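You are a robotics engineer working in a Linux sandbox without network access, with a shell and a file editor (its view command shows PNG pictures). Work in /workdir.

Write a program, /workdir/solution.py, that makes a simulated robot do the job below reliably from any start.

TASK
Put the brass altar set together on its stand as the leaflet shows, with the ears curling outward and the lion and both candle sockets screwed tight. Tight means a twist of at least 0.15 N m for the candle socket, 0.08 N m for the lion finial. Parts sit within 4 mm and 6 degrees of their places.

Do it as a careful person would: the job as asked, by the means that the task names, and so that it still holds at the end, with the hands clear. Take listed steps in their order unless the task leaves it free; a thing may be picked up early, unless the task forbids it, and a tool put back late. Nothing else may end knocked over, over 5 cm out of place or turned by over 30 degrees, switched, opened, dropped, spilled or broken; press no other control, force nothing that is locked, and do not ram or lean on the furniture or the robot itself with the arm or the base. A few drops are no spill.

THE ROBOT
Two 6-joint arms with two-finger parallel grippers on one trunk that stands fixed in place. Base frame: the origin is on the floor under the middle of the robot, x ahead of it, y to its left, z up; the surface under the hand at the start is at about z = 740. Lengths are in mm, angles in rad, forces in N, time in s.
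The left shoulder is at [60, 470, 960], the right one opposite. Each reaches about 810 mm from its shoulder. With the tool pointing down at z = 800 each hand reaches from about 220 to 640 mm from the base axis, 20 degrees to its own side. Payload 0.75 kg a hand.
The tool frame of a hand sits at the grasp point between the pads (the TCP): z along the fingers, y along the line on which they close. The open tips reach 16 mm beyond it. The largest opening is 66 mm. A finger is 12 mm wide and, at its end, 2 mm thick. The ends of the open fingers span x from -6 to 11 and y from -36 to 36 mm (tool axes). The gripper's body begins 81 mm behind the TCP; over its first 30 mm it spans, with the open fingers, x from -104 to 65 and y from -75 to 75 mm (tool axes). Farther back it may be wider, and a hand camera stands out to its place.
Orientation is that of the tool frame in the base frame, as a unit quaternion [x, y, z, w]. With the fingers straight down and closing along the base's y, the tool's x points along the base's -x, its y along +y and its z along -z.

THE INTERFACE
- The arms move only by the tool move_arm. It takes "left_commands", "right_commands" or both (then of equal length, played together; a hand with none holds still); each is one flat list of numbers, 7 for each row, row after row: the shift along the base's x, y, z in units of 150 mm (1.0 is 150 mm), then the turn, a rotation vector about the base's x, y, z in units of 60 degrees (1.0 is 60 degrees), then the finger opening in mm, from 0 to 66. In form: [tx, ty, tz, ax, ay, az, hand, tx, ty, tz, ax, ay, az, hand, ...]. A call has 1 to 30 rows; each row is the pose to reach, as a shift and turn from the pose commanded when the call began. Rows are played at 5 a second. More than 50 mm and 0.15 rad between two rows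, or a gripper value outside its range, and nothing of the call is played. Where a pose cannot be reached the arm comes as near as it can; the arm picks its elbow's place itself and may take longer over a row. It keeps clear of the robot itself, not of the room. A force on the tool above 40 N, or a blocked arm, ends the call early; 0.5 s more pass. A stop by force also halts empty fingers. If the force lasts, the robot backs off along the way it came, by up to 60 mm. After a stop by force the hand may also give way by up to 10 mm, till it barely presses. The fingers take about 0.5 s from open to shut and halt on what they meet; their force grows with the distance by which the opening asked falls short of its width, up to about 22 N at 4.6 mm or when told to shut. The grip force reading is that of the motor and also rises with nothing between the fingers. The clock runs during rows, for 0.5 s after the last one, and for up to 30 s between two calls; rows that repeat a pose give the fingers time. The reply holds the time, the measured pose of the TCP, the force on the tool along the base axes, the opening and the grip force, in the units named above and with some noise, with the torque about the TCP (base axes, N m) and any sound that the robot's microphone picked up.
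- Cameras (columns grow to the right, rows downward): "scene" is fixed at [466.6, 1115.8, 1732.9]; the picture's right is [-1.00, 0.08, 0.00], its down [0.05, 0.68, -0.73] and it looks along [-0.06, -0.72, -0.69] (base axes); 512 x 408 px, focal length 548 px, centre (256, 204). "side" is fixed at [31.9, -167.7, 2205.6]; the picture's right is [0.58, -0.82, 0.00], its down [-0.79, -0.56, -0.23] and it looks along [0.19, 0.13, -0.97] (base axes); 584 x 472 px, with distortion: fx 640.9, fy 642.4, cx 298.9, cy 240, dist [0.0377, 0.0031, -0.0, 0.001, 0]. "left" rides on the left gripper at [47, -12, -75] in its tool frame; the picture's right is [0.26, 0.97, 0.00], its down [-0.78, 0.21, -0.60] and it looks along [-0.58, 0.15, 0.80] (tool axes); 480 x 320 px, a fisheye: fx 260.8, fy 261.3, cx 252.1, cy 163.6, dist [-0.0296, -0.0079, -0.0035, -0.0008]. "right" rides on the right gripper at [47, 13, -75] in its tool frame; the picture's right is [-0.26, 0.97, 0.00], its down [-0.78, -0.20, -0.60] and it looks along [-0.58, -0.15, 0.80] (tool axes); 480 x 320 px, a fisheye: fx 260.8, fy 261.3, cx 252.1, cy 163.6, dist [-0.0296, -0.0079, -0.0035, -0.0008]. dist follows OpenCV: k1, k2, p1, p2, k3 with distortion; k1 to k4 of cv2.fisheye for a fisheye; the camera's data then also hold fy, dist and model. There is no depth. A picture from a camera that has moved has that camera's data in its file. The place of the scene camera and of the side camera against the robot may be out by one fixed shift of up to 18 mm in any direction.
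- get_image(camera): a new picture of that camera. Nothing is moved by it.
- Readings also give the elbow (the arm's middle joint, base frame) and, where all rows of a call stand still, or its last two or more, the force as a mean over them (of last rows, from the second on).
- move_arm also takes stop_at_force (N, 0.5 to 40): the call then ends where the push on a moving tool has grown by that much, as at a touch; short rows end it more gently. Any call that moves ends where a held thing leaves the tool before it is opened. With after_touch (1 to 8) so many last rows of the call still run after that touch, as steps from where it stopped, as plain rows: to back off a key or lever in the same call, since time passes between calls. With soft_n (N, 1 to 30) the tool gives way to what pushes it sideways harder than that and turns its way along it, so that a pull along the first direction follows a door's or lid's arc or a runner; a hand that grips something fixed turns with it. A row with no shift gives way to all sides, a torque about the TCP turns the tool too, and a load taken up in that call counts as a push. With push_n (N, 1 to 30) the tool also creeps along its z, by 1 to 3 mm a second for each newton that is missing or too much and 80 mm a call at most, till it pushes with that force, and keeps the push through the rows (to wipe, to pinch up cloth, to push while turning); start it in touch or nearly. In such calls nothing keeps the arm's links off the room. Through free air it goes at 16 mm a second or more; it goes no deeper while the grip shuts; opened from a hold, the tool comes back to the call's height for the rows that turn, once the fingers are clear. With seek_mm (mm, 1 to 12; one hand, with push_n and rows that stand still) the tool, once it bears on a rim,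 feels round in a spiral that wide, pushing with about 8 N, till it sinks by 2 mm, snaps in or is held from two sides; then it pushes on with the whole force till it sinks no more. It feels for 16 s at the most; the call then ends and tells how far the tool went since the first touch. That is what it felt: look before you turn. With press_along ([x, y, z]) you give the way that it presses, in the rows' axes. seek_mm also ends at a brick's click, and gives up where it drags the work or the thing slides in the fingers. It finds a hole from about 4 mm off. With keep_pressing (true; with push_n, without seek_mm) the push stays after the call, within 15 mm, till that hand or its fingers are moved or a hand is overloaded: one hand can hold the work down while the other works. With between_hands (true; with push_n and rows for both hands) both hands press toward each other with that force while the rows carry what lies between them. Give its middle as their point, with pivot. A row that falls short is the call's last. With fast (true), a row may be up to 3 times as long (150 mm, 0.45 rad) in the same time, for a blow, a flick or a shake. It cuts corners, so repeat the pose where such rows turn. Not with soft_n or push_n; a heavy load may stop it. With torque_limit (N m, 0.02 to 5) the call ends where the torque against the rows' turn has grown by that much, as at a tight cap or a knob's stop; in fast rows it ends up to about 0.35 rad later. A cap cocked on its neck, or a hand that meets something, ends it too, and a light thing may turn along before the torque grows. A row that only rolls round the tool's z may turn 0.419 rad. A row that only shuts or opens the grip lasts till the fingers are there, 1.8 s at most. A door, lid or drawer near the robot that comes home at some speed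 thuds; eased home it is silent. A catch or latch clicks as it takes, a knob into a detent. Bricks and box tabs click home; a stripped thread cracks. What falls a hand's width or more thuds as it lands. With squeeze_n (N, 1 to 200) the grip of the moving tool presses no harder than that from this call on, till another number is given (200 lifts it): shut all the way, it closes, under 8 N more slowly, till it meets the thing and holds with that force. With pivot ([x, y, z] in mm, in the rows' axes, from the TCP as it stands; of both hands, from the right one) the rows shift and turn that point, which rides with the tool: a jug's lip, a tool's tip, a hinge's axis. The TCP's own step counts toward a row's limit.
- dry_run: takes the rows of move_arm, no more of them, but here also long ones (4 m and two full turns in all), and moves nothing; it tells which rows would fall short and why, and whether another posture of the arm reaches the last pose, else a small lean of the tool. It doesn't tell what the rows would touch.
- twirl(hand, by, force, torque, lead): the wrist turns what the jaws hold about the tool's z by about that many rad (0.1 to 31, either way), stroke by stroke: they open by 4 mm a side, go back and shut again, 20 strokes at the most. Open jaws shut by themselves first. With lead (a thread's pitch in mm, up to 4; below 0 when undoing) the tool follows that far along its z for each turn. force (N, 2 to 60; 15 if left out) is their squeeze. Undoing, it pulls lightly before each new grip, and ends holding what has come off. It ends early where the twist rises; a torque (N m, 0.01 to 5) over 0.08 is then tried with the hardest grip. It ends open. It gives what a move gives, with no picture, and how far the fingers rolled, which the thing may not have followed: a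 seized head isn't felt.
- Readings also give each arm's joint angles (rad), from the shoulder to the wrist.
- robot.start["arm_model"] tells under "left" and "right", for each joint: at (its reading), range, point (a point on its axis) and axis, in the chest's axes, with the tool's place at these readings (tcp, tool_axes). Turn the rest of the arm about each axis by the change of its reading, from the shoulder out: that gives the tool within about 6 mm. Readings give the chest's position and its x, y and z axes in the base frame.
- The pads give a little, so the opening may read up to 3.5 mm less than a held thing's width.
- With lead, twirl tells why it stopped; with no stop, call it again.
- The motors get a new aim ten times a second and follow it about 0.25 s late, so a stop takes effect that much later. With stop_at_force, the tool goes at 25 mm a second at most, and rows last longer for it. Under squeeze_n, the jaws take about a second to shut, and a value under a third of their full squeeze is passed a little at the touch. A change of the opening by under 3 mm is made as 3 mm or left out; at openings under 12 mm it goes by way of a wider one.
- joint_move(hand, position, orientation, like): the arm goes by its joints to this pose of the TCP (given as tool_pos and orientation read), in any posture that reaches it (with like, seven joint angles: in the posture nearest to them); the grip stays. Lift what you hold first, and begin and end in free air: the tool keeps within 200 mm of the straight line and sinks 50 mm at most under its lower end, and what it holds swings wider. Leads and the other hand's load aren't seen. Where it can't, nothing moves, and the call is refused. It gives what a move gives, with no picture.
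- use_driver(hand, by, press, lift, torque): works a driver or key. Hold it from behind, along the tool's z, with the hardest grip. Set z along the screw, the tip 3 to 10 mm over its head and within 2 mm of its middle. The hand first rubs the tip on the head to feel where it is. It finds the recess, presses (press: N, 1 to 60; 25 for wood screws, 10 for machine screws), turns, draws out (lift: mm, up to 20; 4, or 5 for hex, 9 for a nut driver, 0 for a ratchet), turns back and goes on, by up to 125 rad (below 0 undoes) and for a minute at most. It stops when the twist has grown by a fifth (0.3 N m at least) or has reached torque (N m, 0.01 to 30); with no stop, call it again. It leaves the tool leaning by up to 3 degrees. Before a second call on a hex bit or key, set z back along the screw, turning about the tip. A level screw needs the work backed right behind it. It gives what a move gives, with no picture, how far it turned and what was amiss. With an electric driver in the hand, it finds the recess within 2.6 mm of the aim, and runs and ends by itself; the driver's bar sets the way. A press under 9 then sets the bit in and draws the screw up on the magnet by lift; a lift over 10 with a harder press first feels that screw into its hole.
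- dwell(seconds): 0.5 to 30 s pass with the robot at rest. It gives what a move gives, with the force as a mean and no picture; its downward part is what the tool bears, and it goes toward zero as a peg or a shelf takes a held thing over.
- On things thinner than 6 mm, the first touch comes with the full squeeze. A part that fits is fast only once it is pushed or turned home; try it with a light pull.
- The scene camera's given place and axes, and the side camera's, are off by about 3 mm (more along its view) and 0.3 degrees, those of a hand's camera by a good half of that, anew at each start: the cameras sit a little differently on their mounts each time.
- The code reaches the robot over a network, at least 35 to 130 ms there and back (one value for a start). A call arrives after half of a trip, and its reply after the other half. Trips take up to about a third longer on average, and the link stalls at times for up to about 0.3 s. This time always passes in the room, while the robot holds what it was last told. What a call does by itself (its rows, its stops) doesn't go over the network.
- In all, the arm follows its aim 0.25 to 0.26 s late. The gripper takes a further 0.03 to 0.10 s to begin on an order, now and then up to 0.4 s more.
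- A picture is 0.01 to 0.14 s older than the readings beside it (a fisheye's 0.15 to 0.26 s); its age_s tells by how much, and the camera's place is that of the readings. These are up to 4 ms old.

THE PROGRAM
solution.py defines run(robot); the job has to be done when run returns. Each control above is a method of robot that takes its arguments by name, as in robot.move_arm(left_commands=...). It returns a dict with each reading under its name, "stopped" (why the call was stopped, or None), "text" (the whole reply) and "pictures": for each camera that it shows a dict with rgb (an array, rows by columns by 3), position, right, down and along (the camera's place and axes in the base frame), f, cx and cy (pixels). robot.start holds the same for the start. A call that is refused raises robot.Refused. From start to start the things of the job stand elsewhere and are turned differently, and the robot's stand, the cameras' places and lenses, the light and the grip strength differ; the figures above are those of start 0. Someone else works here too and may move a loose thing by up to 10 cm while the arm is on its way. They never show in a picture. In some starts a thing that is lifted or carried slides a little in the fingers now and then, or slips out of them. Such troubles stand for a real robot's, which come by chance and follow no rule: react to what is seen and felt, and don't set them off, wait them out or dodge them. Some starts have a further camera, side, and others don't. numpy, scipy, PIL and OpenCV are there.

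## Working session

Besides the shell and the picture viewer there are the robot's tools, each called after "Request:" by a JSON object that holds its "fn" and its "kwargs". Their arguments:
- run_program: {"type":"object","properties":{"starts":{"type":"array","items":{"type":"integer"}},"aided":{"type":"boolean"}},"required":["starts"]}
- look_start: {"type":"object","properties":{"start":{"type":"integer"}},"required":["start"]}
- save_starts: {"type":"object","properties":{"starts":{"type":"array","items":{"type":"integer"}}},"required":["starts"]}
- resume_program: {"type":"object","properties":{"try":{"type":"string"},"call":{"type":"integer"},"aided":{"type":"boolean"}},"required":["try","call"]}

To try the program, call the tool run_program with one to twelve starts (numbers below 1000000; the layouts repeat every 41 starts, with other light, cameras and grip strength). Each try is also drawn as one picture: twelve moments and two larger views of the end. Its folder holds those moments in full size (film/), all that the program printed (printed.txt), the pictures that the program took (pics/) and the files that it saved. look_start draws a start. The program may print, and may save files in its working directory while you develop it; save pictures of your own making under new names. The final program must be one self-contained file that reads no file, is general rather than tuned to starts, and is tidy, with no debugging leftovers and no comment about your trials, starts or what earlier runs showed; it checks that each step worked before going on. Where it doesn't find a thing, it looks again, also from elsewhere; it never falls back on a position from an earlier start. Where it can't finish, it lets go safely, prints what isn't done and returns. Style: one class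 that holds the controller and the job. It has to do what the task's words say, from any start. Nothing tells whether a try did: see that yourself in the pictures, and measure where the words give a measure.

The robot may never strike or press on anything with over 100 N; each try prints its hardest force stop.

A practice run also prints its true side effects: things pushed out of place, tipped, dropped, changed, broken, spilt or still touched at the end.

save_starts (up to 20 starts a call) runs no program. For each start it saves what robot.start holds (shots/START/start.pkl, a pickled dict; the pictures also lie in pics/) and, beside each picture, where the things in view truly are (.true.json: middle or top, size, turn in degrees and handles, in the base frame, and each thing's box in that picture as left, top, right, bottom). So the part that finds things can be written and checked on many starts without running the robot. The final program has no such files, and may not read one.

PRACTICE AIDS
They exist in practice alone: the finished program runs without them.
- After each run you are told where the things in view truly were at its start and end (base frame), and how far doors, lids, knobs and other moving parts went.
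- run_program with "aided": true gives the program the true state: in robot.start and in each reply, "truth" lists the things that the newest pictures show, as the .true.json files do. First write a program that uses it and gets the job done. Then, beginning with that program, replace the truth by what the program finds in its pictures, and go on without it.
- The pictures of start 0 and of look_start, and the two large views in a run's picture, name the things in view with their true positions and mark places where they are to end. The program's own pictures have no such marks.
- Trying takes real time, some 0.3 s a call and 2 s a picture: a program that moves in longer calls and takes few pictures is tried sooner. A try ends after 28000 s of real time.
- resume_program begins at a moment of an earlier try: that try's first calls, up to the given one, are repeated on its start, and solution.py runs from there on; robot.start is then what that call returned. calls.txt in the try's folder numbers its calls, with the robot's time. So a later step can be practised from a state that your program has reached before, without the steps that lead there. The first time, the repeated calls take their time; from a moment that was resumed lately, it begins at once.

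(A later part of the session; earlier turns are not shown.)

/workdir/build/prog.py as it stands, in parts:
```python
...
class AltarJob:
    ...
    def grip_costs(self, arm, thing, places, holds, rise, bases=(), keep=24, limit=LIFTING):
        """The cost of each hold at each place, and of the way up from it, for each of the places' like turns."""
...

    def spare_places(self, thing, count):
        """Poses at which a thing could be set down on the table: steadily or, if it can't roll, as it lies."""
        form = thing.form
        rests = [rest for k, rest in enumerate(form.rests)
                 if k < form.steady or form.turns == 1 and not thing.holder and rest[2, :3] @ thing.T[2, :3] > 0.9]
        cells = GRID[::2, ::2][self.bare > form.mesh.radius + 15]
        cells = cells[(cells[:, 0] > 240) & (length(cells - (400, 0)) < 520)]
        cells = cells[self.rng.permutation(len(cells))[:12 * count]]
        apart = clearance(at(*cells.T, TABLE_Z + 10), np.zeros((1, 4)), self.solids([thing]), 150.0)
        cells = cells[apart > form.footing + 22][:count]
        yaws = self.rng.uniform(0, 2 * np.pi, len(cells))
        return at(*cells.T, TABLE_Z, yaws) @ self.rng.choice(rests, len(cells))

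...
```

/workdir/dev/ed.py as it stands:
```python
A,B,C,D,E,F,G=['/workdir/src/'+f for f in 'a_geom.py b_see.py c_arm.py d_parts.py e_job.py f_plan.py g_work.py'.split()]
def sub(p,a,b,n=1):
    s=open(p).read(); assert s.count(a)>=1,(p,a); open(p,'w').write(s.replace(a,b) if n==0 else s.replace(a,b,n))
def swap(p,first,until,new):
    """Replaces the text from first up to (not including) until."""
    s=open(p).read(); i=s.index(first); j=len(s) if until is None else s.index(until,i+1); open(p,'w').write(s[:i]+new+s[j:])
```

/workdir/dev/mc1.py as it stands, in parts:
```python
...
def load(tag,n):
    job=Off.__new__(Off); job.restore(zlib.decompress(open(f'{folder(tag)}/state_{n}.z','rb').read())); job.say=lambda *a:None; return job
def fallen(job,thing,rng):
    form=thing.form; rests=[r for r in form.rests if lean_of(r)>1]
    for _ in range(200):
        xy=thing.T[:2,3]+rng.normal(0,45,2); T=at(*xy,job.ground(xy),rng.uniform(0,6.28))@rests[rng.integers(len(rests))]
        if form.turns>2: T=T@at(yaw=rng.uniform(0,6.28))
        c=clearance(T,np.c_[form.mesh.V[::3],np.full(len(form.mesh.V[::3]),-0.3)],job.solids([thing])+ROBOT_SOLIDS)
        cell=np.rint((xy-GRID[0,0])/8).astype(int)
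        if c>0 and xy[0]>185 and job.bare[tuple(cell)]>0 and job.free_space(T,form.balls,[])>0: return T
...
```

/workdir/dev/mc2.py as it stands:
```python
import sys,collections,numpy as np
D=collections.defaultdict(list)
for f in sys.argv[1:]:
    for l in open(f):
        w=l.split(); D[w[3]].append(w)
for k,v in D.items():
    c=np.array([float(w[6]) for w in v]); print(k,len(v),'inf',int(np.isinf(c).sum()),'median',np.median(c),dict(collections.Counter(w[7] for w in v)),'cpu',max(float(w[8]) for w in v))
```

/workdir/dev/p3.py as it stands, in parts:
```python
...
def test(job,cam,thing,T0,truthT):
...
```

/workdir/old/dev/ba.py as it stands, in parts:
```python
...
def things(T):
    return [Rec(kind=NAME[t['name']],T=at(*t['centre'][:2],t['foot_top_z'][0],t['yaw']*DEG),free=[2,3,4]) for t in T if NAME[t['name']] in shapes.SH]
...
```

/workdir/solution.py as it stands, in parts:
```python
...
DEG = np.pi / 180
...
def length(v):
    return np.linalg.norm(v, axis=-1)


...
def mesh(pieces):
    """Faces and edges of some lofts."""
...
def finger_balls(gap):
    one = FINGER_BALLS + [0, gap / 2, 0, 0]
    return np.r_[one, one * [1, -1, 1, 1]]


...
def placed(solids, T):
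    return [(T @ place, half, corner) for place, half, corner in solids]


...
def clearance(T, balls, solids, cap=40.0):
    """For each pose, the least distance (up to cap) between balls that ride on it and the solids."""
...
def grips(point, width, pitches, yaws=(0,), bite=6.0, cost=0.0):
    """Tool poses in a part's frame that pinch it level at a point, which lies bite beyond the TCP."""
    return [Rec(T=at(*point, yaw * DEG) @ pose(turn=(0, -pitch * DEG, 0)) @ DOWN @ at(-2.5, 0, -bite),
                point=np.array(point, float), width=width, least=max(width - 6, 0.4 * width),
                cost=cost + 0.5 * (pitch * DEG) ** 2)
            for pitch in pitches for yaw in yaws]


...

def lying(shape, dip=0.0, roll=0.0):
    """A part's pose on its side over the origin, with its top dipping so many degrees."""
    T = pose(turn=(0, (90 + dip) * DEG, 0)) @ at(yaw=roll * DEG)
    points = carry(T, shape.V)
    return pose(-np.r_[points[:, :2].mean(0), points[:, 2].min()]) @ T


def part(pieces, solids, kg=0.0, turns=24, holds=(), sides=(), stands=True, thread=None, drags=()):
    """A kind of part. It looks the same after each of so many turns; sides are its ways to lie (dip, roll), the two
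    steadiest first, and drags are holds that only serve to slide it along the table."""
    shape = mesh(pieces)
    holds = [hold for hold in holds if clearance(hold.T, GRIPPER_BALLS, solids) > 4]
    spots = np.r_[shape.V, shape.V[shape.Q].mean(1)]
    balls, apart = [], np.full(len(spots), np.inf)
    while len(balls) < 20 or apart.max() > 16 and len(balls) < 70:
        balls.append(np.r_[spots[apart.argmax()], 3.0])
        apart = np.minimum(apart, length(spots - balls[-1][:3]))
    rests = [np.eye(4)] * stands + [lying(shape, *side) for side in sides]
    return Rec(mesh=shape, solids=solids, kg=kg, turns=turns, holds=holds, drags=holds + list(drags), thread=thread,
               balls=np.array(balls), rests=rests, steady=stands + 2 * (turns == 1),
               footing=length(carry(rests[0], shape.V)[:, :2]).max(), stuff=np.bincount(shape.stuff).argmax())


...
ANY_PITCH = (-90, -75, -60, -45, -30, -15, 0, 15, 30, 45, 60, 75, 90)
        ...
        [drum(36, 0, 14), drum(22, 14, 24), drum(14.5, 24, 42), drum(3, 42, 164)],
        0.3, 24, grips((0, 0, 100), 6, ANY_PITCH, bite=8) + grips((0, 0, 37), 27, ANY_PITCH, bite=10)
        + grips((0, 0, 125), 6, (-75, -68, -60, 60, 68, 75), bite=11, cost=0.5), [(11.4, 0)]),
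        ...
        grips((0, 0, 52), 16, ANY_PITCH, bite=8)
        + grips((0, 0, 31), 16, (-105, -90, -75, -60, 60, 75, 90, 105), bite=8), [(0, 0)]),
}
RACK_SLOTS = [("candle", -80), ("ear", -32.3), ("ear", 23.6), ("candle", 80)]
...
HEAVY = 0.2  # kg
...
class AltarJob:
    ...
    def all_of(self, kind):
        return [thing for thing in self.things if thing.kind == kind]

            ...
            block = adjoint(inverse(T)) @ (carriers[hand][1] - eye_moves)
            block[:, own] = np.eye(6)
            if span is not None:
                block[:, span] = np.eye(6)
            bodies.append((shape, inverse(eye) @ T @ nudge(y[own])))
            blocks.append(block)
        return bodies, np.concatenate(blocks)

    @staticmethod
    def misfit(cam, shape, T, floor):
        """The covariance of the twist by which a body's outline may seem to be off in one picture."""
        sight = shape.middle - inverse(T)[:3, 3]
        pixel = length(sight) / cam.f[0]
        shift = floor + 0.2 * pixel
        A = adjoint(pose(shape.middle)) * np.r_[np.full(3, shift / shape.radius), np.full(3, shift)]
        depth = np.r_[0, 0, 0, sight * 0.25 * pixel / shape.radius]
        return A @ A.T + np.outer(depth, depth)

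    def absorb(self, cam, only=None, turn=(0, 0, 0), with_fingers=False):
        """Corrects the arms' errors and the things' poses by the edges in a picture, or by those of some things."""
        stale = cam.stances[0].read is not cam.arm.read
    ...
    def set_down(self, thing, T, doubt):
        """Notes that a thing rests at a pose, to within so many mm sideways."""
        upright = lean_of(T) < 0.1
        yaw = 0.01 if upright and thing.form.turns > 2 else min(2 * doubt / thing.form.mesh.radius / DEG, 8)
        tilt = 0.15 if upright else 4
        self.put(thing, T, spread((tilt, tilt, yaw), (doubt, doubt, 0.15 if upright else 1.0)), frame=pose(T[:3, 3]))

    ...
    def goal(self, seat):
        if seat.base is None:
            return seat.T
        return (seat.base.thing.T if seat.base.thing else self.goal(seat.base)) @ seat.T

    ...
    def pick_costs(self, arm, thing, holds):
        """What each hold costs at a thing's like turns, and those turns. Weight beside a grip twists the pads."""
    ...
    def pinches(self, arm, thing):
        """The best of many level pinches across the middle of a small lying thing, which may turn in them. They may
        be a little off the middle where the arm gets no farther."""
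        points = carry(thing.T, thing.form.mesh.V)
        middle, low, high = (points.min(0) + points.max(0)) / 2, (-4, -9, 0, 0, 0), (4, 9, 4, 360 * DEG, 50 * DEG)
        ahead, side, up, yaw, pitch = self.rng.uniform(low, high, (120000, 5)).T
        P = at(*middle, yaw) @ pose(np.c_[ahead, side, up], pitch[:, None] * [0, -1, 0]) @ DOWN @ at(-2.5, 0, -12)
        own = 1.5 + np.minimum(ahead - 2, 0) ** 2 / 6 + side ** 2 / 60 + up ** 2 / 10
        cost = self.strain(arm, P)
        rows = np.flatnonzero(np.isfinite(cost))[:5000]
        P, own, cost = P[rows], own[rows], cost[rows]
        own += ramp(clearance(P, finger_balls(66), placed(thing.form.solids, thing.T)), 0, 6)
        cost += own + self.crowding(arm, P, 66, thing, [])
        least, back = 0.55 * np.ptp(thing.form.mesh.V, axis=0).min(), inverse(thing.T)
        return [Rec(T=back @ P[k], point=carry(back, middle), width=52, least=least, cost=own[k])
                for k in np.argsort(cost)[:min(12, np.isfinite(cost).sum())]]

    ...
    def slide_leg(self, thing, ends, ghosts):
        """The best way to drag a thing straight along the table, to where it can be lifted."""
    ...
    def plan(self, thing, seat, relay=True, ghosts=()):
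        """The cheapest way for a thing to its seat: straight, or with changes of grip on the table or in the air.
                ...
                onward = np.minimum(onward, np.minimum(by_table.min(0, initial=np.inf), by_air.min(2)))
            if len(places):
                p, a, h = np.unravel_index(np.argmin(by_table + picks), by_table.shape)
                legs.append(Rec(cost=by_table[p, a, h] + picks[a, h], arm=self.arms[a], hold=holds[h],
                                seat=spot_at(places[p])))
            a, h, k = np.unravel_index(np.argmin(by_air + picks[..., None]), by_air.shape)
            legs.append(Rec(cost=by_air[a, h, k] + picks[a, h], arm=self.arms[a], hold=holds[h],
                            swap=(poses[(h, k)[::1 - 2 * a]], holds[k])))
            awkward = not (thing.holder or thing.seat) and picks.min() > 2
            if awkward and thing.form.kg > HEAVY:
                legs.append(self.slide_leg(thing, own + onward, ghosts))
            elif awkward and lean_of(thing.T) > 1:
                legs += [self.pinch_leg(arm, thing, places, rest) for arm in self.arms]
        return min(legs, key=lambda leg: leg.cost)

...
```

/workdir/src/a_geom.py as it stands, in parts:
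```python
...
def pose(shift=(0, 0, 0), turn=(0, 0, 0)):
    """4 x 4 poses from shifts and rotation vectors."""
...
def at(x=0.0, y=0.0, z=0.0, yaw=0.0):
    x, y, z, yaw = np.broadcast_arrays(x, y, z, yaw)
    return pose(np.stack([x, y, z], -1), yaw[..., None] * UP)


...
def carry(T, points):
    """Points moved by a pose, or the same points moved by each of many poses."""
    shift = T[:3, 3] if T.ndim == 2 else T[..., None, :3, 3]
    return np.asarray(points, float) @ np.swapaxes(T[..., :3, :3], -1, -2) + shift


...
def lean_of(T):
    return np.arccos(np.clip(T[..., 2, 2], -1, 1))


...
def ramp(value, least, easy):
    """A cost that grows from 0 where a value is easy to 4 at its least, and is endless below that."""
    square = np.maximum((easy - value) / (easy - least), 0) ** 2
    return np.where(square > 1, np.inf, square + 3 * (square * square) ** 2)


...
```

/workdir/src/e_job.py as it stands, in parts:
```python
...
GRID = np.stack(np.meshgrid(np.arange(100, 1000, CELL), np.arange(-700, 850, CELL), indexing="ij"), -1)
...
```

```bash
cd /workdir; sed -n 60,135p src/e_job.py; sed -n 338,466p src/e_job.py; sed -n 509,547p src/e_job.py; grep -n "def ramp" -A6 src/a_geom.py; grep -n "def raised" -A8 src/a_geom.py; grep -n "def lean_of" -A5 src/a_geom.py
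```

```text
            arm.force = np.array(reply.get(arm.hand + "_mean force", reply[arm.hand + "_ft_force"]))
            arm.torque = np.array(reply[arm.hand + "_torque"])
        return reply

    def new_stance(self, arm):
        """Forgets what pictures have told of the rounding of an arm's readings."""
        span = arm.span[18:]
        arm.error[18:], self.cov[span], self.cov[:, span] = 0, 0, 0
        self.cov[span, span] = ROUNDING ** 2

    def links(self, arm, q=None, error=None):
        """Where the links truly are at these readings."""
        error = arm.error if error is None else error
        return frames(SHOULDER[arm.hand] @ nudge(error[6:12]), (arm.q if q is None else q) + error[:6] + error[18:])

    def tool(self, arm, q=None):
        return self.links(arm, q)[-1]

    def joints(self, arm, T):
        """The readings at which the tool truly has these poses."""
        return joints_for(inverse(SHOULDER[arm.hand] @ nudge(arm.error[6:12])) @ T, 1) - arm.error[:6]

    def where(self, thing):
        return thing.T if thing.holder is None else self.tool(thing.holder) @ thing.T

    def give(self, arm, q):
        """How far the joints sag at these angles, and how far they trail their aim when they slide."""
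        torques = weight_torques(q, (arm.held.form.kg if arm.held else 0.0) - arm.press / 9.81)
        return SAG * torques + arm.trim[:6], np.maximum(friction_band(torques) + arm.trim[6:], 0.03 * DEG)

    def aimed(self, arm):
        """The joint angles that the motors aim at."""
        options = [joints_for(inverse(SHOULDER[arm.hand]) @ arm.aim, flip) for flip in (1, -1)]
        q = min(options, key=lambda option: abs(option - arm.q).sum())
        swing = q[3] - arm.q[3] if abs(arm.q[4]) < 8 * DEG else 0.0
        return q + np.array([0, 0, 0, -1, 0, 1]) * swing

    def send(self, arm, aims, opening=None, **options):
        """Plays tool poses, as the robot reckons them, row by row. Returns why it stopped, if it did."""
        arm.opening = arm.opening if opening is None else float(np.clip(opening, 0, 66))
        for first in range(0, len(aims), 30):
            chunk = aims[first:first + 30]
            rows = np.c_[(chunk[:, :3, 3] - arm.aim[:3, 3]) / 150,
                         twist_of(chunk @ inverse(arm.aim))[:, :3] / (60 * DEG), np.full(len(chunk), arm.opening)]
            reply = self.note(self.robot.move_arm(**{arm.hand + "_commands": rows.ravel().tolist()}, **options))
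            arm.aim = chunk[-1]
            if reply["stopped"] or "out of reach" in reply["text"]:
                self.forget_aim(arm)
                self.say("stopped:", (reply["stopped"] or reply["text"].split("out of reach")[1])[:90])  # dev
                if arm.held and "left the tool" in reply["text"]:
                    self.note(self.robot.dwell(seconds=1.0))
                self.check_grip(arm)
                return reply["stopped"] or "out of reach"
        self.check_grip(arm)
        return None

    def check_grip(self, arm):
        thing = arm.held
        if thing and arm.gap < 0.33 * arm.first_gap:
            thing.T, thing.holder, thing.lost, arm.held = self.where(thing), None, True, None
            raise RuntimeError(f"the {thing.kind} slipped out of the fingers")

    def forget_aim(self, arm):
        """After a call that moved the aim by itself, takes it to be where the arm would rest as it stands."""
        arm.press = 0.0
        arm.aim = frames(SHOULDER[arm.hand], arm.q - self.give(arm, arm.q)[0])[-1]
        arm.trim_cov[12:, 12:] += np.diag(spread(1.0, 5.0) ** 2)

    def play(self, arm, path, opening=None, learn=True, rest=2, **options):
        """Takes the joints through rows of angles, aiming past them by their sag and friction."""
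        path = np.r_[arm.q[None], path]
        sag, band = self.give(arm, path)
        sides = [np.clip((self.aimed(arm) - arm.q + sag[0]) / band[0], -1, 1)]
        for step in np.diff(path, axis=0):
            sides.append(np.clip(sides[-1] + step / (0.07 * DEG), -1, 1))
        aims = frames(SHOULDER[arm.hand], (path - sag + np.array(sides) * band)[1:])[-1]
    # ------------------------------------------------------------ finding things

    def ground(self, spots):
        """The height of the table at some spots, or of the stand or, once the work has begun, the rack on it."""
        height = np.full(spots.shape[:-1], TABLE_Z)
        for thing in [self.stand] + [self.rack] * (self.room is not None):
            local = carry(inverse(thing.T), np.concatenate([spots, 0 * spots[..., :1]], -1))
            size = thing.form.mesh.V.max(0)
            height += size[2] * ((abs(local[..., :2]) < size[:2]).all(-1) & (not thing.lost))
        return height

    def table_map(self, cams, stuffs, height):
        """For each cell at a height over the ground: in how many pictures it shows the stuffs, and is in view."""
        points = np.concatenate([GRID, self.ground(GRID)[..., None] + height], -1)
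        like, free = np.zeros((2, len(cams), *GRID.shape[:2]), np.float32)
        for k, cam in enumerate(cams):
            X = carry(inverse(cam.T), points)
            uv = project(cam, X)
            free[k] = open_at(cam, uv) & (length(X) < 2.6 * (cam.T[2, 3] - TABLE_Z))
            like[k] = sum(stuff_at(cam, stuff, uv) for stuff in stuffs) * free[k]
        likely = like.sum(0) > 0.25 * free.sum(0)
        for k, cam in enumerate(cams):
            asked = likely & (free[k] > 0)
            X = carry(inverse(cam.T), points[asked])
            depth, stuff = first_hit(cam.bodies[2:], unit(X))
            free[k][asked] = (depth > length(X)) & ~np.isin(stuff, stuffs)
        return (like * free).sum(0), free.sum(0)

    def blobs(self, cams, stuffs, height, split):
        """The patches of some stuffs that no known thing accounts for, or their lobes."""
        shown, seen = self.table_map(cams, stuffs, height)
        mask = ndimage.binary_opening(shown > (0.5 if split else 0.62) * seen + 0.1, np.ones((2, 2)))
        labels, count = ndimage.label(mask)
        if split and count:
            depth = ndimage.gaussian_filter(ndimage.distance_transform_edt(mask), 1.0)
            peaks, count = ndimage.label(mask & (depth == ndimage.maximum_filter(depth, 5)))
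            labels = peaks[tuple(ndimage.distance_transform_edt(peaks == 0, return_indices=True)[1])] * mask
        found = [GRID[labels == k] for k in range(1, count + 1)]
        return [Rec(cells=cells, middle=cells.mean(0)) for cells in found if len(cells) > 6]

    def best_views(self, cams, point, count):
        """The pictures that show a point from nearest."""
        def rank(cam):
            X = carry(inverse(cam.T), point + 22 * np.r_[np.eye(3), -np.eye(3)[:2]])
            return length(X).mean() / (open_at(cam, project(cam, X)).mean() ** 3 + 1e-3)

        return [cam for cam in sorted(cams, key=rank)[:count] if rank(cam) < 2500]

    def recognise(self, cams, form, middle, reach=14.0):
        """The best pose of a kind of part at rest near a spot, and its score."""
        tries = []
        for rest in form.rests:
            upright = lean_of(rest) < 0.1
            steps = 1 if upright and form.turns > 2 else 10 // (form.turns if upright else 1)
            for step in range(steps):
                frame = at(*middle, self.ground(middle), step * 36 * DEG)
                wide = spread((0, 0, 22 * (steps > 1)), (reach, reach, 0))
                tries.append(best_pose(cams[:3], form.mesh, frame @ rest, frame, wide, self.rng, 2, 120) + (wide,))
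        refined = [best_pose(cams, form.mesh, T, pose(carry(T, form.mesh.middle)), 0.4 * wide, self.rng, 3, 100)
                   for T, _, wide in sorted(tries, key=lambda entry: -entry[1])[:2]]
        return max(refined, key=lambda entry: entry[1])

    def search(self, cams, split=False):
        """Looks in these pictures for the things that are lost. A tall thing that is seen from one side only
        stands at the near end of its patch."""
        if self.stand.lost:
            self.refind_stand(cams)
        for stuffs, height in (((PINE, RED), 20), ((BRASS,), 7), ((RED,), 6), ((RED,), 25)):
            wanted = [t for t in self.things if t.lost and t.form.stuff == stuffs[0]]
            offers = []
            for blob in self.blobs([self.pose_camera(cam) for cam in cams], stuffs, height, split) if wanted else []:
                blob.views = self.best_views(cams, np.r_[blob.middle, self.ground(blob.middle) + 15], 5)
                for kind in sorted({thing.kind for thing in wanted}) if blob.views else []:
                    size = np.prod(np.ptp(KINDS[kind].mesh.V[:, :2], axis=0)) / CELL ** 2
                    nearest = np.argsort(sum(length(blob.cells - cam.T[:2, 3]) for cam in blob.views))
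                    spots = [blob.middle, blob.cells[nearest[:int(0.7 * size)]].mean(0)]
                    if (0.5 if kind == "rack" else 0.15) < len(blob.cells) / size < 6:
                        offers += [(*self.recognise(blob.views, KINDS[kind], spot), kind, blob)
                                   for spot in spots[:1 + (length(spots[0] - spots[1]) > 12)]]
            for T, score, kind, blob in sorted(offers, key=lambda offer: -offer[1]):
                thing = next((t for t in wanted if t.lost and t.kind == kind), None)
                if thing and score > 0.4 and blob.views and self.confirm(blob.views, thing, T):
                    blob.views = []
            if PINE in stuffs and not self.rack.lost and any(t.lost and t.kind in RACKED for t in self.things):
                self.fill_rack(cams)

    def confirm(self, cams, thing, T):
        """Takes a lost thing to rest at about a pose, if the edges in these pictures bear that out."""
        before = self.belief()
        self.set_down(thing, T, 3.0)
        for cam in cams:
            self.absorb(cam, [thing])
        thing.lost = self.borne_out(cams, thing) < 0.3
        T = thing.T
        self.believe(before)
        if not thing.lost:
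            self.set_down(thing, T, 2.0)
        return not thing.lost

    def borne_out(self, cams, thing):
        return np.mean([support(self.pose_camera(cam, thing), thing.form.mesh, self.where(thing)) for cam in cams])

    def set_down(self, thing, T, doubt):
        """Notes that a thing rests at a pose, to within so many mm sideways."""
        upright = lean_of(T) < 0.1
        yaw = 0.01 if upright and thing.form.turns > 2 else min(2 * doubt / thing.form.mesh.radius / DEG, 8)
        tilt = 0.15 if upright else 4
        self.put(thing, T, spread((tilt, tilt, yaw), (doubt, doubt, 0.15 if upright else 1.0)), frame=pose(T[:3, 3]))

    def fill_rack(self, cams):
        """Finds which way round the rack stands and what stands in its slots."""
        views = self.best_views([self.pose_camera(cam) for cam in cams], carry(self.rack.T, (0, 0, 50)), 5)
        options = []
        for R in (self.rack.T, self.rack.T @ at(yaw=np.pi)):
            found = []
            for kind, x in RACK_SLOTS:
                slot = R @ at(x, 0, RACK_FLOOR)
                if any(not t.lost and length(self.where(t)[:3, 3] - slot[:3, 3]) < 5 for t in self.all_of(kind)):
                    found.append((slot, 1.0, slot, None))
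                    continue
                found.append(max((best_pose(views, KINDS[kind].mesh, slot @ at(yaw=yaw), slot, spread(1, (3, 3, 0)),
                                            self.rng, 2, 60) + (slot @ at(yaw=yaw), kind) for yaw in (0, np.pi)),
                                 key=lambda entry: entry[1]))
            options.append((sum(entry[1] for entry in found), found))
        for _, score, slot, kind in max(options, key=lambda option: option[0])[1]:
            thing = next((t for t in self.all_of(kind) if t.lost), None)
            if thing and score > 0.2:
                self.put(thing, slot, spread((2, 2, 3 if kind == "ear" else 0.01), (2, 2, 0.2)), frame=slot)

    def share_in_view(self, cam, thing):
        points = carry(inverse(self.pose_camera(cam).T) @ thing.T, thing.form.balls[:, :3])
        return open_at(cam, project(cam, points)).mean()

    def reabsorb(self, cams):
        """Fits everything to these pictures anew, starting from what is known."""
        self.cov[:48], self.cov[:, :48] = 0, 0
        self.cov[:48, :48] = np.diag(np.tile(np.r_[0.4 * ARM_DOUBT, np.full(6, ROUNDING)], 2) ** 2)
        for thing in self.things:
            if not thing.lost:
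                self.loosen([thing], spread((0, 0, 1 if thing.form.turns <= 2 else 0), (2, 2, 0)))
        for cam in cams:
            self.absorb(cam, with_fingers=True)

    def map_room(self, cams):
        """Finds where the table is bare, and how far each spot over it is from things that aren't of the job."""
        cells = GRID[::2, ::2]
        levels = (np.arange(42) + 0.5) * 2 * CELL
        points = np.concatenate([cells, np.full(cells.shape[:2] + (1,), TABLE_Z)], -1)

        def sight(spots):
            shown, seen = np.zeros(spots.shape[:-1]), np.zeros(spots.shape[:-1])
            for cam in cams:
                uv = project(cam, carry(inverse(cam.T), spots))
                free = open_at(cam, uv) & (stuff_at(cam, BRASS, uv) < 0.5)
                shown, seen = shown + free * (stuff_at(cam, TEAL, uv) > 0.7), seen + free
            return shown > np.minimum(0.3 * seen, 1), seen

        bare, seen = sight(points)
        hull = cv2.convexHull(np.argwhere(ndimage.binary_opening(bare, iterations=4))[:, ::-1].astype(np.int32))
        table = cv2.fillConvexPoly(np.zeros(bare.shape, np.uint8), hull, 1) > 0
        apart = clearance(pose(points + 5 * UP), np.zeros((1, 4)), self.solids(), 60.0)
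        covered = ndimage.binary_opening(~bare & (seen > 1) & (apart > 10), np.ones((3, 3)))
        taken = ndimage.binary_erosion(table, iterations=3) & covered & (apart > 30)
        taken = ndimage.binary_dilation(ndimage.binary_opening(taken, iterations=2), iterations=4, mask=covered)
        filled = np.zeros(bare.shape + levels.shape, bool)
        filled[taken] = np.cumsum(sight(points[taken][:, None] + levels[:, None] * UP)[0], axis=1) < 2
        self.room = ndimage.distance_transform_edt(~filled, 2 * CELL).astype(np.float32)
        self.bare = ndimage.distance_transform_edt(table & ~taken, 2 * CELL)
108:def ramp(value, least, easy):
109-    """A cost that grows from 0 where a value is easy to 4 at its least, and is endless below that."""
110-    square = np.maximum((easy - value) / (easy - least), 0) ** 2
111-    return np.where(square > 1, np.inf, square + 3 * (square * square) ** 2)
112-
113-
114-def raised(T, height, back=0.0):
114:def raised(T, height, back=0.0):
115-    """Poses moved up, and back along their own z."""
116-    return at(z=height) @ T @ at(z=-back)
117-
118-
119-def spread(turn, shift):
120-    """The sizes of a twist's six parts, from one or three turns in degrees and one or three shifts."""
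121-    return np.r_[np.broadcast_to(turn, 3) * DEG, np.broadcast_to(shift, 3)]
122-
96:def lean_of(T):
97-    return np.arccos(np.clip(T[..., 2, 2], -1, 1))
98-
99-
100-def yaw_of(T):
101-    return np.arctan2(T[..., 1, 0], T[..., 0, 0])
```

```bash
cd /workdir; grep -l -i -E "slipped|slid through" runs/*/printed.txt | sed 's#runs/##; s#/printed.txt##' | tr '\n' ' '; echo; for f in $(grep -l -E "slipped" runs/0[23]*/printed.txt); do echo $f $(grep -h -E "slipped" $f | head -3 | tr '\n' ' '); done | cut -c1-160; ls runs | grep -c .; ls runs | sed 's/_.*//' | sort | uniq -c | tr '\n' ' '
```

```text
024_start2 025_start31 026_start34 026_start37 026_start38 029_start0 029_start14 029_start2 029_start20 029_start22 029_start24 029_start27 029_start3 029_start30 029_start8 030_start46 030_start62 031_start206 032_start53 033_start97 035_start64 035_start65 035_start70 035_start76 037_start80 037_start87 037_start88 038_start102 038_start90 038_start98 
runs/024_start2/printed.txt Setback: the burner slipped out of the fingers.
runs/025_start31/printed.txt Setback: the baluster slipped out of the fingers. Setback: the catcher slipped out of the fingers.
runs/026_start34/printed.txt Setback: the sleeve slipped out of the fingers.
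runs/026_start37/printed.txt Setback: the lion slipped out of the fingers. Setback: the foot slipped out of the fingers.
runs/026_start38/printed.txt Setback: the lion slipped out of the fingers.
runs/029_start0/printed.txt Setback: the ear slipped out of the fingers.
runs/029_start14/printed.txt Setback: the ear slipped out of the fingers. Setback: the lid slipped out of the fingers. Setback: the foot slipped out of the fing
runs/029_start2/printed.txt Setback: the burner slipped out of the fingers. Setback: the ear slipped out of the fingers.
runs/029_start20/printed.txt Setback: the baluster slipped out of the fingers. Setback: the ear slipped out of the fingers. Setback: the ear slipped out of the 
runs/029_start22/printed.txt Setback: the ear slipped out of the fingers. Setback: the lid slipped out of the fingers. Setback: the baluster slipped out of the 
runs/029_start24/printed.txt Setback: the ear slipped out of the fingers.
runs/029_start27/printed.txt Setback: the socket slipped out of the fingers. Setback: the ear slipped out of the fingers.
runs/029_start3/printed.txt Setback: the ear slipped out of the fingers. Setback: the lid slipped out of the fingers. Setback: the foot slipped out of the finge
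runs/029_start30/printed.txt Setback: the sleeve slipped out of the fingers. Setback: the ear slipped out of the fingers. Setback: the lid slipped out of the fi
runs/029_start8/printed.txt Setback: the ear slipped out of the fingers. Setback: the lid slipped out of the fingers. Setback: the foot slipped out of the finge
runs/030_start46/printed.txt Setback: the lid slipped out of the fingers.
runs/030_start62/printed.txt Setback: the sleeve slipped out of the fingers. Setback: the sleeve slipped out of the fingers.
runs/032_start53/printed.txt Setback: the sleeve slipped out of the fingers.
runs/033_start97/printed.txt Setback: the lion slipped out of the fingers. Setback: the catcher slipped out of the fingers.
runs/035_start64/printed.txt Setback: the lion slipped out of the fingers.
runs/035_start65/printed.txt Setback: the sleeve slipped out of the fingers.
runs/035_start70/printed.txt Setback: the baluster slipped out of the fingers.
runs/035_start76/printed.txt Setback: the catcher slipped out of the fingers.
runs/037_start80/printed.txt Setback: the lid slipped out of the fingers. Setback: the lion slipped out of the fingers.
runs/037_start87/printed.txt Setback: the lid slipped out of the fingers.
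runs/038_start90/printed.txt Setback: the lion slipped out of the fingers.
runs/038_start98/printed.txt Setback: the baluster slipped out of the fingers.
168
      1 004       1 005       1 006       1 007       1 008       4 009       2 010       4 011       2 012       3 013       3 014       1 015       1 016       1 017       1 018       1 019       1 020       6 021       1 022      12 023      10 024      12 025      12 026       1 027       1 028      10 029      12 030       4 031      12 032       8 033       1 034      12 035       1 036      12 037      12 038 
```

```bash
cd /workdir; export OMP_NUM_THREADS=1; python build.py "WALL=20000" >/dev/null; cp old/solution038.py solution.py; ls build; cat build.py | head -40; cd dev; cat > mc3.py <<'E'
"""python mc3.py files: why no plan."""
from mc1 import *
def cases(files,test=lambda w:w[6]=='inf'):
    for f in files:
        for l in open(f):
            w=l.split()
            if test(w):
                tag,n,k,kind=w[0],int(w[1]),int(w[2]),w[3]
                job=load(tag,n); rng=np.random.default_rng([n,k]); things=[t for t in job.all_of(kind) if not t.seat]
                thing=things[k%len(things)]; T=fallen(job,thing,rng); job.set_down(thing,T,2.0)
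                seats=[s for s in job.seats if s.kind==kind and not s.done]; seat=min(seats,key=lambda s:length(job.goal(s)[:2,3]-T[:2,3]))
                yield w,job,thing,seat
if __name__=='__main__':
    for w,job,thing,seat in cases(sys.argv[1:],lambda w:w[6]=='inf' and w[3] not in('candle','ear')):
        H=thing.form.holds; T=thing.T
        picks=[job.pick_costs(a,thing,H)[0].min() for a in job.arms]
        top=thing.form.mesh.V[:,2].max()
        dense=[h for z in np.linspace(.15,.85,6)*top for b in (8,12) for h in grips((0,0,z),2*length(thing.form.mesh.V[abs(thing.form.mesh.V[:,2]-z)<12,:2]).max(initial=3),range(30,151,15),bite=b)]
        d=[job.pick_costs(a,thing,dense)[0].min() for a in job.arms] if thing.form.turns>2 else []
        pin=[min([h.cost for h in job.pinches(a,thing)],default=np.inf) for a in job.arms] if thing.kind!='foot' else []
        near=min((clearance(T,thing.form.balls,placed(o.form.solids,o.T)),o.kind) for o in job.things if o is not thing and not o.lost)
        print(*w[:4],T[:3,3].round(),'axis',round(np.arctan2(T[1,2],T[0,2])/DEG),'picks',np.round(picks,1),'dense',np.round(d,1),'pinch',np.round(pin,1),'near',round(float(near[0])),near[1],flush=True)
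E
python mc3.py /tmp/m0a.txt > /tmp/d0a.txt & python mc3.py /tmp/m0b.txt > /tmp/d0b.txt; wait; cat /tmp/d0a.txt /tmp/d0b.txt | sort -k4,4 | cut -c10-
```

```text
prog.py
"""build.py [final]: concatenates src into build/prog.py and solution.py (with the dev wrapper unless 'final')."""
import glob, re, sys, os
parts=[re.sub(r'^from [a-z]_\w+ import \*\n','',open(f).read(),flags=re.M).strip('\n') for f in sorted(glob.glob('/workdir/src/[a-z]_*.py'))]
text=parts[0]
for p in parts[1:]:
    text+=('\n\n' if p.startswith('    ') else '\n\n\n')+p
text+='\n'
os.makedirs('/workdir/build',exist_ok=True)
open('/workdir/build/prog.py','w').write(text)
if 'final' in sys.argv:
    text=''.join(l for l in text.splitlines(True) if not l.rstrip().endswith('# dev'))
    open('/workdir/solution.py','w').write(text)
else:
    extra=open('/workdir/dev/wrap.py').read()
    for a in sys.argv[1:]: extra+='\n'+(open(a).read() if os.path.exists(a) else a)+'\n'
    open('/workdir/solution.py','w').write(text+'\n\n'+extra)
print(len(text.splitlines()),'lines')
77 326 3 baluster [328.  49. 763.] axis 92 picks [inf inf] dense [inf inf] pinch [1.5 1.6] near 0 stand
80 524 1 baluster [236. 509. 763.] axis 129 picks [inf inf] dense [0.2 inf] pinch [1.6 inf] near 40 baluster
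80 524 3 baluster [169. 510. 763.] axis -43 picks [inf inf] dense [inf inf] pinch [inf inf] near 40 baluster
85 341 0 baluster [577.   7. 763.] axis 41 picks [inf inf] dense [inf 1.6] pinch [1.6 1.5] near 23 socket
85 341 2 baluster [564.  86. 763.] axis -169 picks [0.8 inf] dense [0.9 inf] pinch [1.5 1.7] near 40 baluster
85 341 3 baluster [272. 261. 763.] axis -176 picks [inf inf] dense [0.2 inf] pinch [1.5 inf] near 40 baluster
67 315 3 foot [300.  49. 777.] axis 160 picks [0.6 4. ] dense [0.3 0.2] pinch [] near 40 baluster
77 273 1 foot [ 505. -185.  777.] axis 17 picks [inf inf] dense [inf 0.1] pinch [] near 30 baluster
77 273 5 foot [ 533. -157.  777.] axis 58 picks [inf inf] dense [inf 0.1] pinch [] near 40 baluster
82 280 3 foot [ 489. -219.  777.] axis 10 picks [inf 0.4] dense [inf 0.1] pinch [] near 40 baluster
84 285 0 foot [518. 342. 777.] axis -14 picks [0.1 inf] dense [ 0. inf] pinch [] near 40 baluster
84 285 5 foot [461.   1. 808.] axis 144 picks [inf inf] dense [18.5  1.2] pinch [] near -5 burner
79 203 0 lion [162. 225. 756.] axis 31 picks [inf inf] dense [] pinch [2.1 inf] near 40 baluster
79 203 1 lion [166. 255. 754.] axis -36 picks [inf inf] dense [] pinch [1.8 inf] near 40 baluster
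79 203 3 lion [160. 220. 756.] axis 9 picks [inf inf] dense [] pinch [ 2. inf] near 40 baluster
68 559 4 sleeve [368.  93. 752.] axis -6 picks [inf inf] dense [0.7 inf] pinch [1.6 1.6] near -3 stand
73 474 1 sleeve [ 253. -112.  752.] axis 124 picks [inf inf] dense [6.9 0.2] pinch [1.5 1.5] near 31 rack
73 474 4 sleeve [649. 276. 752.] axis -96 picks [inf inf] dense [0.2 inf] pinch [1.5 inf] near 40 baluster
79 507 3 sleeve [207. 133. 752.] axis 133 picks [inf inf] dense [inf inf] pinch [1.6 inf] near 40 baluster
80 644 2 sleeve [210.  71. 752.] axis -101 picks [inf inf] dense [inf inf] pinch [1.5 1.5] near 40 baluster
82 444 2 sleeve [590. -65. 752.] axis 155 picks [inf inf] dense [inf 5.6] pinch [inf 1.5] near 40 baluster
82 444 4 sleeve [606. -34. 752.] axis 166 picks [inf inf] dense [inf inf] pinch [2.1 1.5] near 40 baluster
84 446 0 sleeve [286. 187. 752.] axis 174 picks [inf inf] dense [0.3 inf] pinch [1.5 inf] near 10 socket
86 533 2 sleeve [463. 258. 752.] axis -106 picks [inf inf] dense [0.3 inf] pinch [1.5 inf] near 17 stand
67 535 3 socket [184. 234. 753.] axis -82 picks [inf inf] dense [inf inf] pinch [1.5 inf] near 40 baluster
73 526 1 socket [254.  -4. 753.] axis -5 picks [inf inf] dense [3.  3.1] pinch [1.5 1.5] near 40 baluster
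73 526 3 socket [370.  54. 784.] axis -129 picks [inf inf] dense [inf inf] pinch [2.2 2. ] near -1 stand
73 526 4 socket [197. 414. 753.] axis 105 picks [inf inf] dense [inf inf] pinch [7.4 inf] near 40 baluster
73 526 5 socket [339. -61. 784.] axis -3 picks [inf inf] dense [0.4 0.5] pinch [1.5 1.5] near -1 stand
77 493 0 socket [579. 108. 753.] axis -112 picks [inf inf] dense [0.9 inf] pinch [1.5 inf] near 40 baluster
82 497 3 socket [226.  16. 753.] axis -95 picks [inf inf] dense [1.1 2.9] pinch [1.5 1.5] near 40 baluster
82 497 4 socket [219. 105. 753.] axis 114 picks [inf inf] dense [2.4 1.9] pinch [1.6 1.6] near 40 baluster
84 501 2 socket [542. -25. 753.] axis 165 picks [inf inf] dense [inf inf] pinch [1.6 1.5] near 36 stand
84 501 5 socket [189. 171. 753.] axis -100 picks [inf inf] dense [inf inf] pinch [1.6 inf] near 40 baluster
85 507 2 socket [497.   8. 753.] axis -19 picks [inf inf] dense [inf inf] pinch [1.5 1.5] near 40 baluster
85 507 3 socket [228. 102. 753.] axis 133 picks [inf inf] dense [3.4 1.2] pinch [1.5 1.5] near 40 baluster
85 507 4 socket [553.  12. 753.] axis -74 picks [inf inf] dense [0.5 0.5] pinch [1.5 1.5] near 40 baluster
86 589 1 socket [265. -87. 753.] axis -92 picks [inf inf] dense [0.8 1.3] pinch [1.6 1.5] near 34 rack
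```

```bash
cd /workdir/dev; export OMP_NUM_THREADS=1; python - <<'E'
from ed import *
swap(F,'    def spare_places(','        cells = GRID[::2','''    def spare_places(self, thing, count):
        """Poses at which a thing could be set down on the table: steadily, or as it lies."""
        form, rests = thing.form, thing.form.rests[:thing.form.steady]
        if lies(thing):
            up = thing.T[2, :3]
            rest = max(form.rests, key=lambda rest: rest[2, :3] @ up if form.turns < 3 else lean_of(rest))
            rests = rests + [rest @ at(yaw=(form.turns > 2) * (np.arctan2(*rest[2, 1::-1]) - np.arctan2(*up[1::-1])))]
''')
E
grep -n "footing" ../src/*.py; sed -n 1,60p ../src/a_geom.py | grep -n "def \|class " ; grep -n "def mesh" -A25 ../src/a_geom.py
```

```text
../src/d_parts.py:43:               footing=length(carry(rests[0], shape.V)[:, :2]).max(), stuff=np.bincount(shape.stuff).argmax())
../src/f_plan.py:121:        cells = cells[apart > form.footing + 22][:count]
26:def length(v):
30:def unit(v):
34:def cross(a, b):
39:def pose(shift=(0, 0, 0), turn=(0, 0, 0)):
48:def at(x=0.0, y=0.0, z=0.0, yaw=0.0):
53:def nudge(twist):
57:def twist_of(T):
172:def mesh(pieces):
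173-    """Faces and edges of some lofts."""
174-    points, quads, edges, stuff = [], [], [], []
175-    for rings, bands in pieces:
176-        k, n = rings.shape[:2]
177-        v = sum(map(len, points)) + np.arange(k * n).reshape(k, n)
178-        f = sum(map(len, quads)) + np.arange((k - 1) * n).reshape(k - 1, n)
179-        w = np.roll(v, -1, 1)
180-        points.append(rings.reshape(-1, 3))
181-        quads.append(np.stack([v[:-1], w[:-1], w[1:], v[1:]], -1).reshape(-1, 4))
182-        edges.append(np.stack([v[1:-1], w[1:-1], f[:-1], f[1:]], -1).reshape(-1, 4))
183-        edges.append(np.stack([v[:-1], v[1:], np.roll(f, 1, 1), f], -1).reshape(-1, 4))
184-        stuff.append(np.repeat(bands, n))
185-    V, Q, E = np.concatenate(points), np.concatenate(quads), np.concatenate(edges)
186-    N = unit(cross(V[Q[:, 2]] - V[Q[:, 0]], V[Q[:, 3]] - V[Q[:, 1]]))
187-    E = E[length(V[E[:, 0]] - V[E[:, 1]]) > 1e-6]
188-    middle = (V.min(0) + V.max(0)) / 2
189-    return Rec(V=V, Q=Q, E=E, N=N, offset=(N * V[Q].mean(1)).sum(1), stuff=np.concatenate(stuff),
190-               crease=(N[E[:, 2]] * N[E[:, 3]]).sum(1) < 0.6, middle=middle, radius=length(V - middle).max())
191-
192-
193-def first_hit(bodies, dirs):
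194-    """Distance and stuff of what rays from the camera meet first. Bodies are (mesh, pose in the camera's frame)."""
195-    depth, stuff = np.full(len(dirs), np.inf), np.zeros(len(dirs), int)
196-    for m, T in bodies:
197-        middle = carry(T, m.middle)
```

```bash
cd /workdir/dev; export OMP_NUM_THREADS=1; python - <<'E'
from ed import *
swap(F,'    def spare_places(','        cells = GRID[::2','''    def spare_places(self, thing, count):
        """Poses at which a thing could be set down on the table: steadily, or as it lies."""
        form, rests = thing.form, thing.form.rests[:thing.form.steady]
        if self.lies(thing) and all(rest[2, :3] @ thing.T[2, :3] < 0.9 for rest in rests):
            rests = rests + [grounded(form.mesh, thing.T)]
        footing = length(carry(np.array(rests), form.mesh.V)[..., :2]).max()
''')
sub(F,'apart > form.footing + 22','apart > footing + 22')
sub(F,'''    def spare_places(''','''    @staticmethod
    def lies(thing):
        return not thing.holder and lean_of(thing.T) > 1

    def spare_places(''')
sub(D,'''               footing=length(carry(rests[0], shape.V)[:, :2]).max(), stuff=np.bincount(shape.stuff).argmax())''','''               stuff=np.bincount(shape.stuff).argmax())''')
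swap(D,'def lying(','def part(','''def grounded(shape, T):
    """A part's pose, shifted so that it rests on the origin."""
    points = carry(T, shape.V)
    return pose(-np.r_[points[:, :2].mean(0), points[:, 2].min()]) @ T


''')
sub(D,'''[lying(shape, *side) for side in sides]''','''[grounded(shape, pose(turn=(0, (90 + dip) * DEG, 0)) @ at(yaw=roll * DEG))
                                    for dip, roll in sides]''')
sub(F,'''            awkward = not (thing.holder or thing.seat) and picks.min() > 2
            if awkward and thing.form.kg > HEAVY:
                legs.append(self.slide_leg(thing, own + onward, ghosts))
            elif awkward and lean_of(thing.T) > 1:
''','''            awkward = picks.min() > 2 or min(leg.cost for leg in legs) == np.inf
            if awkward and thing.form.kg > HEAVY and not (thing.holder or thing.seat):
                legs.append(self.slide_leg(thing, own + onward, ghosts))
            elif awkward and self.lies(thing):
''')
sub(F,'''        own += ramp(clearance(P, finger_balls(66), placed(thing.form.solids, thing.T)), 0, 6)
''','''        own += ramp(clearance(P, finger_balls(66), placed(thing.form.solids, thing.T)), 0, 6)
        own += 2 * (thing.form.turns > 2) * np.sin(2 * np.arccos(P[:, :3, 1] @ thing.T[:3, 2])) ** 2
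''')
sub(F,'''        """The best of many level pinches across the middle of a small lying thing, which may turn in them. They may
        be a little off the middle where the arm gets no farther."""''','''        """The best of many level pinches across the middle of a small lying thing, which may turn in them; a round
        one is best pinched squarely. They may be a little off the middle where the arm gets no farther."""''')
sub(D,'''grips((0, 0, 37), 27, ANY_PITCH, bite=10)''','''grips((0, 0, 37), 27, (-105, *ANY_PITCH, 105), bite=10)''')
sub(D,'''        + grips((0, 0, 31), 16, (-105, -90, -75, -60, 60, 75, 90, 105), bite=8), [(0, 0)]),''','''        + grips((0, 0, 31), 16, (-105, -90, -75, -60, 60, 75, 90, 105), bite=8)
        + grips((0, 0, 45), 16, (-90, -75, -60, -45, 45, 60, 75, 90), bite=11.5, cost=1.5), [(0, 0)]),''')
E
grep -n "lying(" ../src/*.py; grep -n "def carry" -A6 ../src/a_geom.py; cd ..; python build.py "WALL=20000"; cp old/solution038.py solution.py; cd dev
sed -i "s/if form.turns>2: T=T@at(yaw=rng.uniform(0,6.28))/if form.turns>2: rng.uniform(0,6.28)/" mc1.py
(python mc1.py /tmp/m1a.txt 6 037_start67 037_start68 037_start73 037_start77 037_start79 037_start80 & python mc1.py /tmp/m1b.txt 6 037_start82 037_start84 037_start85 037_start86 037_start87 037_start88; wait); python mc2.py /tmp/m1a.txt /tmp/m1b.txt
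```

```text
70:def carry(T, points):
71-    """Points moved by a pose, or the same points moved by each of many poses."""
72-    shift = T[:3, 3] if T.ndim == 2 else T[..., None, :3, 3]
73-    return np.asarray(points, float) @ np.swapaxes(T[..., :3, :3], -1, -2) + shift
74-
75-
76-def about(frame, move):
2268 lines
ear 72 inf 26 median 15.25 {'swap': 14, 'pinchL': 22, 'relayL': 8, '-': 26, 'direct': 2} cpu 1.6
lion 72 inf 3 median 7.45 {'relayL': 12, 'pinchL': 38, 'direct': 16, 'swap': 3, '-': 3} cpu 3.9
foot 72 inf 1 median 4.75 {'direct': 60, 'slide': 11, '-': 1} cpu 6.4
baluster 72 inf 1 median 1.4 {'direct': 64, 'pinchL': 6, '-': 1, 'relayL': 1} cpu 1.2
sleeve 72 inf 0 median 1.7 {'direct': 60, 'pinchL': 12} cpu 0.9
socket 72 inf 3 median 2.1500000000000004 {'direct': 57, '-': 3, 'pinchL': 12} cpu 1.0
candle 72 inf 1 median 3.5 {'pinchL': 22, 'direct': 49, '-': 1} cpu 1.2
```

```bash
cd /workdir/dev; export OMP_NUM_THREADS=1; cat > mc4.py <<'E'
from mc3 import *
for w,job,thing,seat in cases(sys.argv[1:]):
    H=thing.form.holds; T=thing.T
    picks=[job.pick_costs(a,thing,H)[0].min() for a in job.arms]
    pins=[job.pinches(a,thing) for a in job.arms]
    pin=[min([h.cost for h in p],default=np.inf) for p in pins]
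    st=[job.grip_costs(a,thing,T[None,None],p,15).min() if p else np.inf for a,p in zip(job.arms,pins)]
    near=min((clearance(T,thing.form.balls,placed(o.form.solids,o.T)),o.kind) for o in job.things if o is not thing and not o.lost)
    print(*w[:4],T[:3,3].round(),'up',T[2,:3].round(1),'picks',np.round(picks,1),'pinch',np.round(pin,1),'staged',np.round(st,1),'near',round(float(near[0])),near[1],flush=True)
E
python mc4.py /tmp/m1a.txt > /tmp/d0a.txt & python mc4.py /tmp/m1b.txt > /tmp/d0b.txt; wait; cat /tmp/d0a.txt /tmp/d0b.txt | sort -k4,4 | cut -c10-
```

```text
80 524 3 baluster [169. 510. 763.] up [-1.   0.  -0.2] picks [inf inf] pinch [inf inf] staged [inf inf] near 40 baluster
77 803 4 candle [234. -95. 748.] up [-1.  0.  0.] picks [inf inf] pinch [inf inf] staged [inf inf] near 5 rack
67 63 5 ear [ 325. -209.  750.] up [ 1.   0.  -0.2] picks [inf inf] pinch [inf 3.9] staged [inf 1.4] near 8 rack
68 82 0 ear [ 385. -240.  750.] up [ 1.   0.  -0.2] picks [inf inf] pinch [inf 1.6] staged [inf 0.1] near 13 stand
68 82 2 ear [ 337. -158.  750.] up [ 1.   0.  -0.2] picks [inf inf] pinch [inf 1.5] staged [inf 0.2] near 5 rack
68 82 5 ear [ 359. -295.  774.] up [ 1.   0.  -0.2] picks [inf inf] pinch [inf 1.5] staged [inf 0.3] near -3 rack
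73 65 1 ear [ 182. -254.  744.] up [-0.  1.  0.] picks [inf inf] pinch [inf inf] staged [inf inf] near -3 rack
73 65 2 ear [ 353. -253.  750.] up [ 1.   0.  -0.2] picks [inf inf] pinch [inf 1.5] staged [inf  0.] near 32 rack
73 65 4 ear [ 251. -175.  774.] up [ 1.   0.  -0.2] picks [inf inf] pinch [inf 1.7] staged [inf 0.7] near -3 rack
79 99 0 ear [ 281. -189.  774.] up [ 1.   0.  -0.2] picks [inf inf] pinch [inf 1.6] staged [inf 1.1] near -3 rack
79 99 2 ear [ 250. -133.  768.] up [-0. -1.  0.] picks [inf inf] pinch [inf 8.1] staged [inf inf] near -3 rack
80 65 2 ear [ 271. -203.  750.] up [ 1.   0.  -0.2] picks [inf inf] pinch [inf 2.6] staged [inf 1.3] near 1 lid
80 65 3 ear [ 274. -218.  744.] up [-0.  1.  0.] picks [inf inf] pinch [inf inf] staged [inf inf] near 0 rack
80 65 4 ear [ 250. -172.  774.] up [ 1.   0.  -0.2] picks [inf inf] pinch [inf 1.7] staged [inf 0.5] near -3 rack
82 62 1 ear [ 195. -242.  750.] up [ 1.   0.  -0.2] picks [inf inf] pinch [inf inf] staged [inf inf] near 30 rack
84 75 2 ear [230. -54. 774.] up [ 1.   0.  -0.2] picks [inf inf] pinch [1.5 1.5] staged [0.5 0.3] near -4 candle
84 75 4 ear [ 199. -132.  750.] up [ 1.   0.  -0.2] picks [inf inf] pinch [inf inf] staged [inf inf] near 9 rack
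84 75 5 ear [ 284. -212.  774.] up [ 1.   0.  -0.2] picks [inf inf] pinch [inf 1.5] staged [inf 0.6] near -3 rack
86 66 2 ear [ 147. -193.  768.] up [-0.9  0.   0.3] picks [inf inf] pinch [inf 1.5] staged [inf inf] near -1 rack
86 66 3 ear [ 166. -211.  774.] up [ 1.   0.  -0.2] picks [inf inf] pinch [inf 1.8] staged [inf 3.8] near -3 rack
86 66 4 ear [ 223. -270.  774.] up [ 1.   0.  -0.2] picks [inf inf] pinch [inf inf] staged [inf inf] near -3 candle
86 66 5 ear [ 151. -376.  744.] up [-0.9  0.   0.3] picks [inf inf] pinch [inf inf] staged [inf inf] near -4 rack
87 78 1 ear [ 293. -291.  774.] up [ 1.   0.  -0.2] picks [inf inf] pinch [inf 1.5] staged [inf 0.3] near -3 rack
87 78 2 ear [ 377. -177.  750.] up [ 1.   0.  -0.2] picks [inf inf] pinch [2.1 1.5] staged [0.8 0.1] near 14 rack
87 78 3 ear [ 245. -186.  744.] up [-0.  1.  0.] picks [inf inf] pinch [inf inf] staged [inf inf] near -1 rack
88 61 0 ear [156. -60. 768.] up [-0.  1.  0.] picks [inf inf] pinch [10.1  8.5] staged [inf inf] near -3 rack
88 61 1 ear [ 193. -221.  768.] up [-0.9  0.   0.3] picks [inf inf] pinch [inf inf] staged [inf inf] near -1 rack
88 61 5 ear [ 182. -218.  768.] up [-0.9  0.   0.3] picks [inf inf] pinch [inf inf] staged [inf inf] near -1 rack
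84 285 5 foot [461.   1. 808.] up [-1.   0.  -0.2] picks [inf inf] pinch [inf inf] staged [inf inf] near -5 burner
79 203 0 lion [162. 225. 756.] up [-0.  -1.  -0.1] picks [inf inf] pinch [2.1 inf] staged [inf inf] near 40 baluster
79 203 1 lion [166. 255. 754.] up [1.  0.  0.1] picks [inf inf] pinch [1.8 inf] staged [inf inf] near 40 baluster
79 203 3 lion [160. 220. 756.] up [-0.   1.  -0.1] picks [inf inf] pinch [ 2. inf] staged [inf inf] near 40 baluster
67 535 3 socket [184. 234. 753.] up [-1.   0.   0.1] picks [inf inf] pinch [1.9 inf] staged [inf inf] near 40 baluster
73 526 4 socket [197. 414. 753.] up [-1.   0.   0.1] picks [inf inf] pinch [7.4 inf] staged [14. inf] near 40 baluster
84 501 5 socket [189. 171. 753.] up [-1.   0.   0.1] picks [inf inf] pinch [1.9 inf] staged [inf inf] near 40 baluster
```

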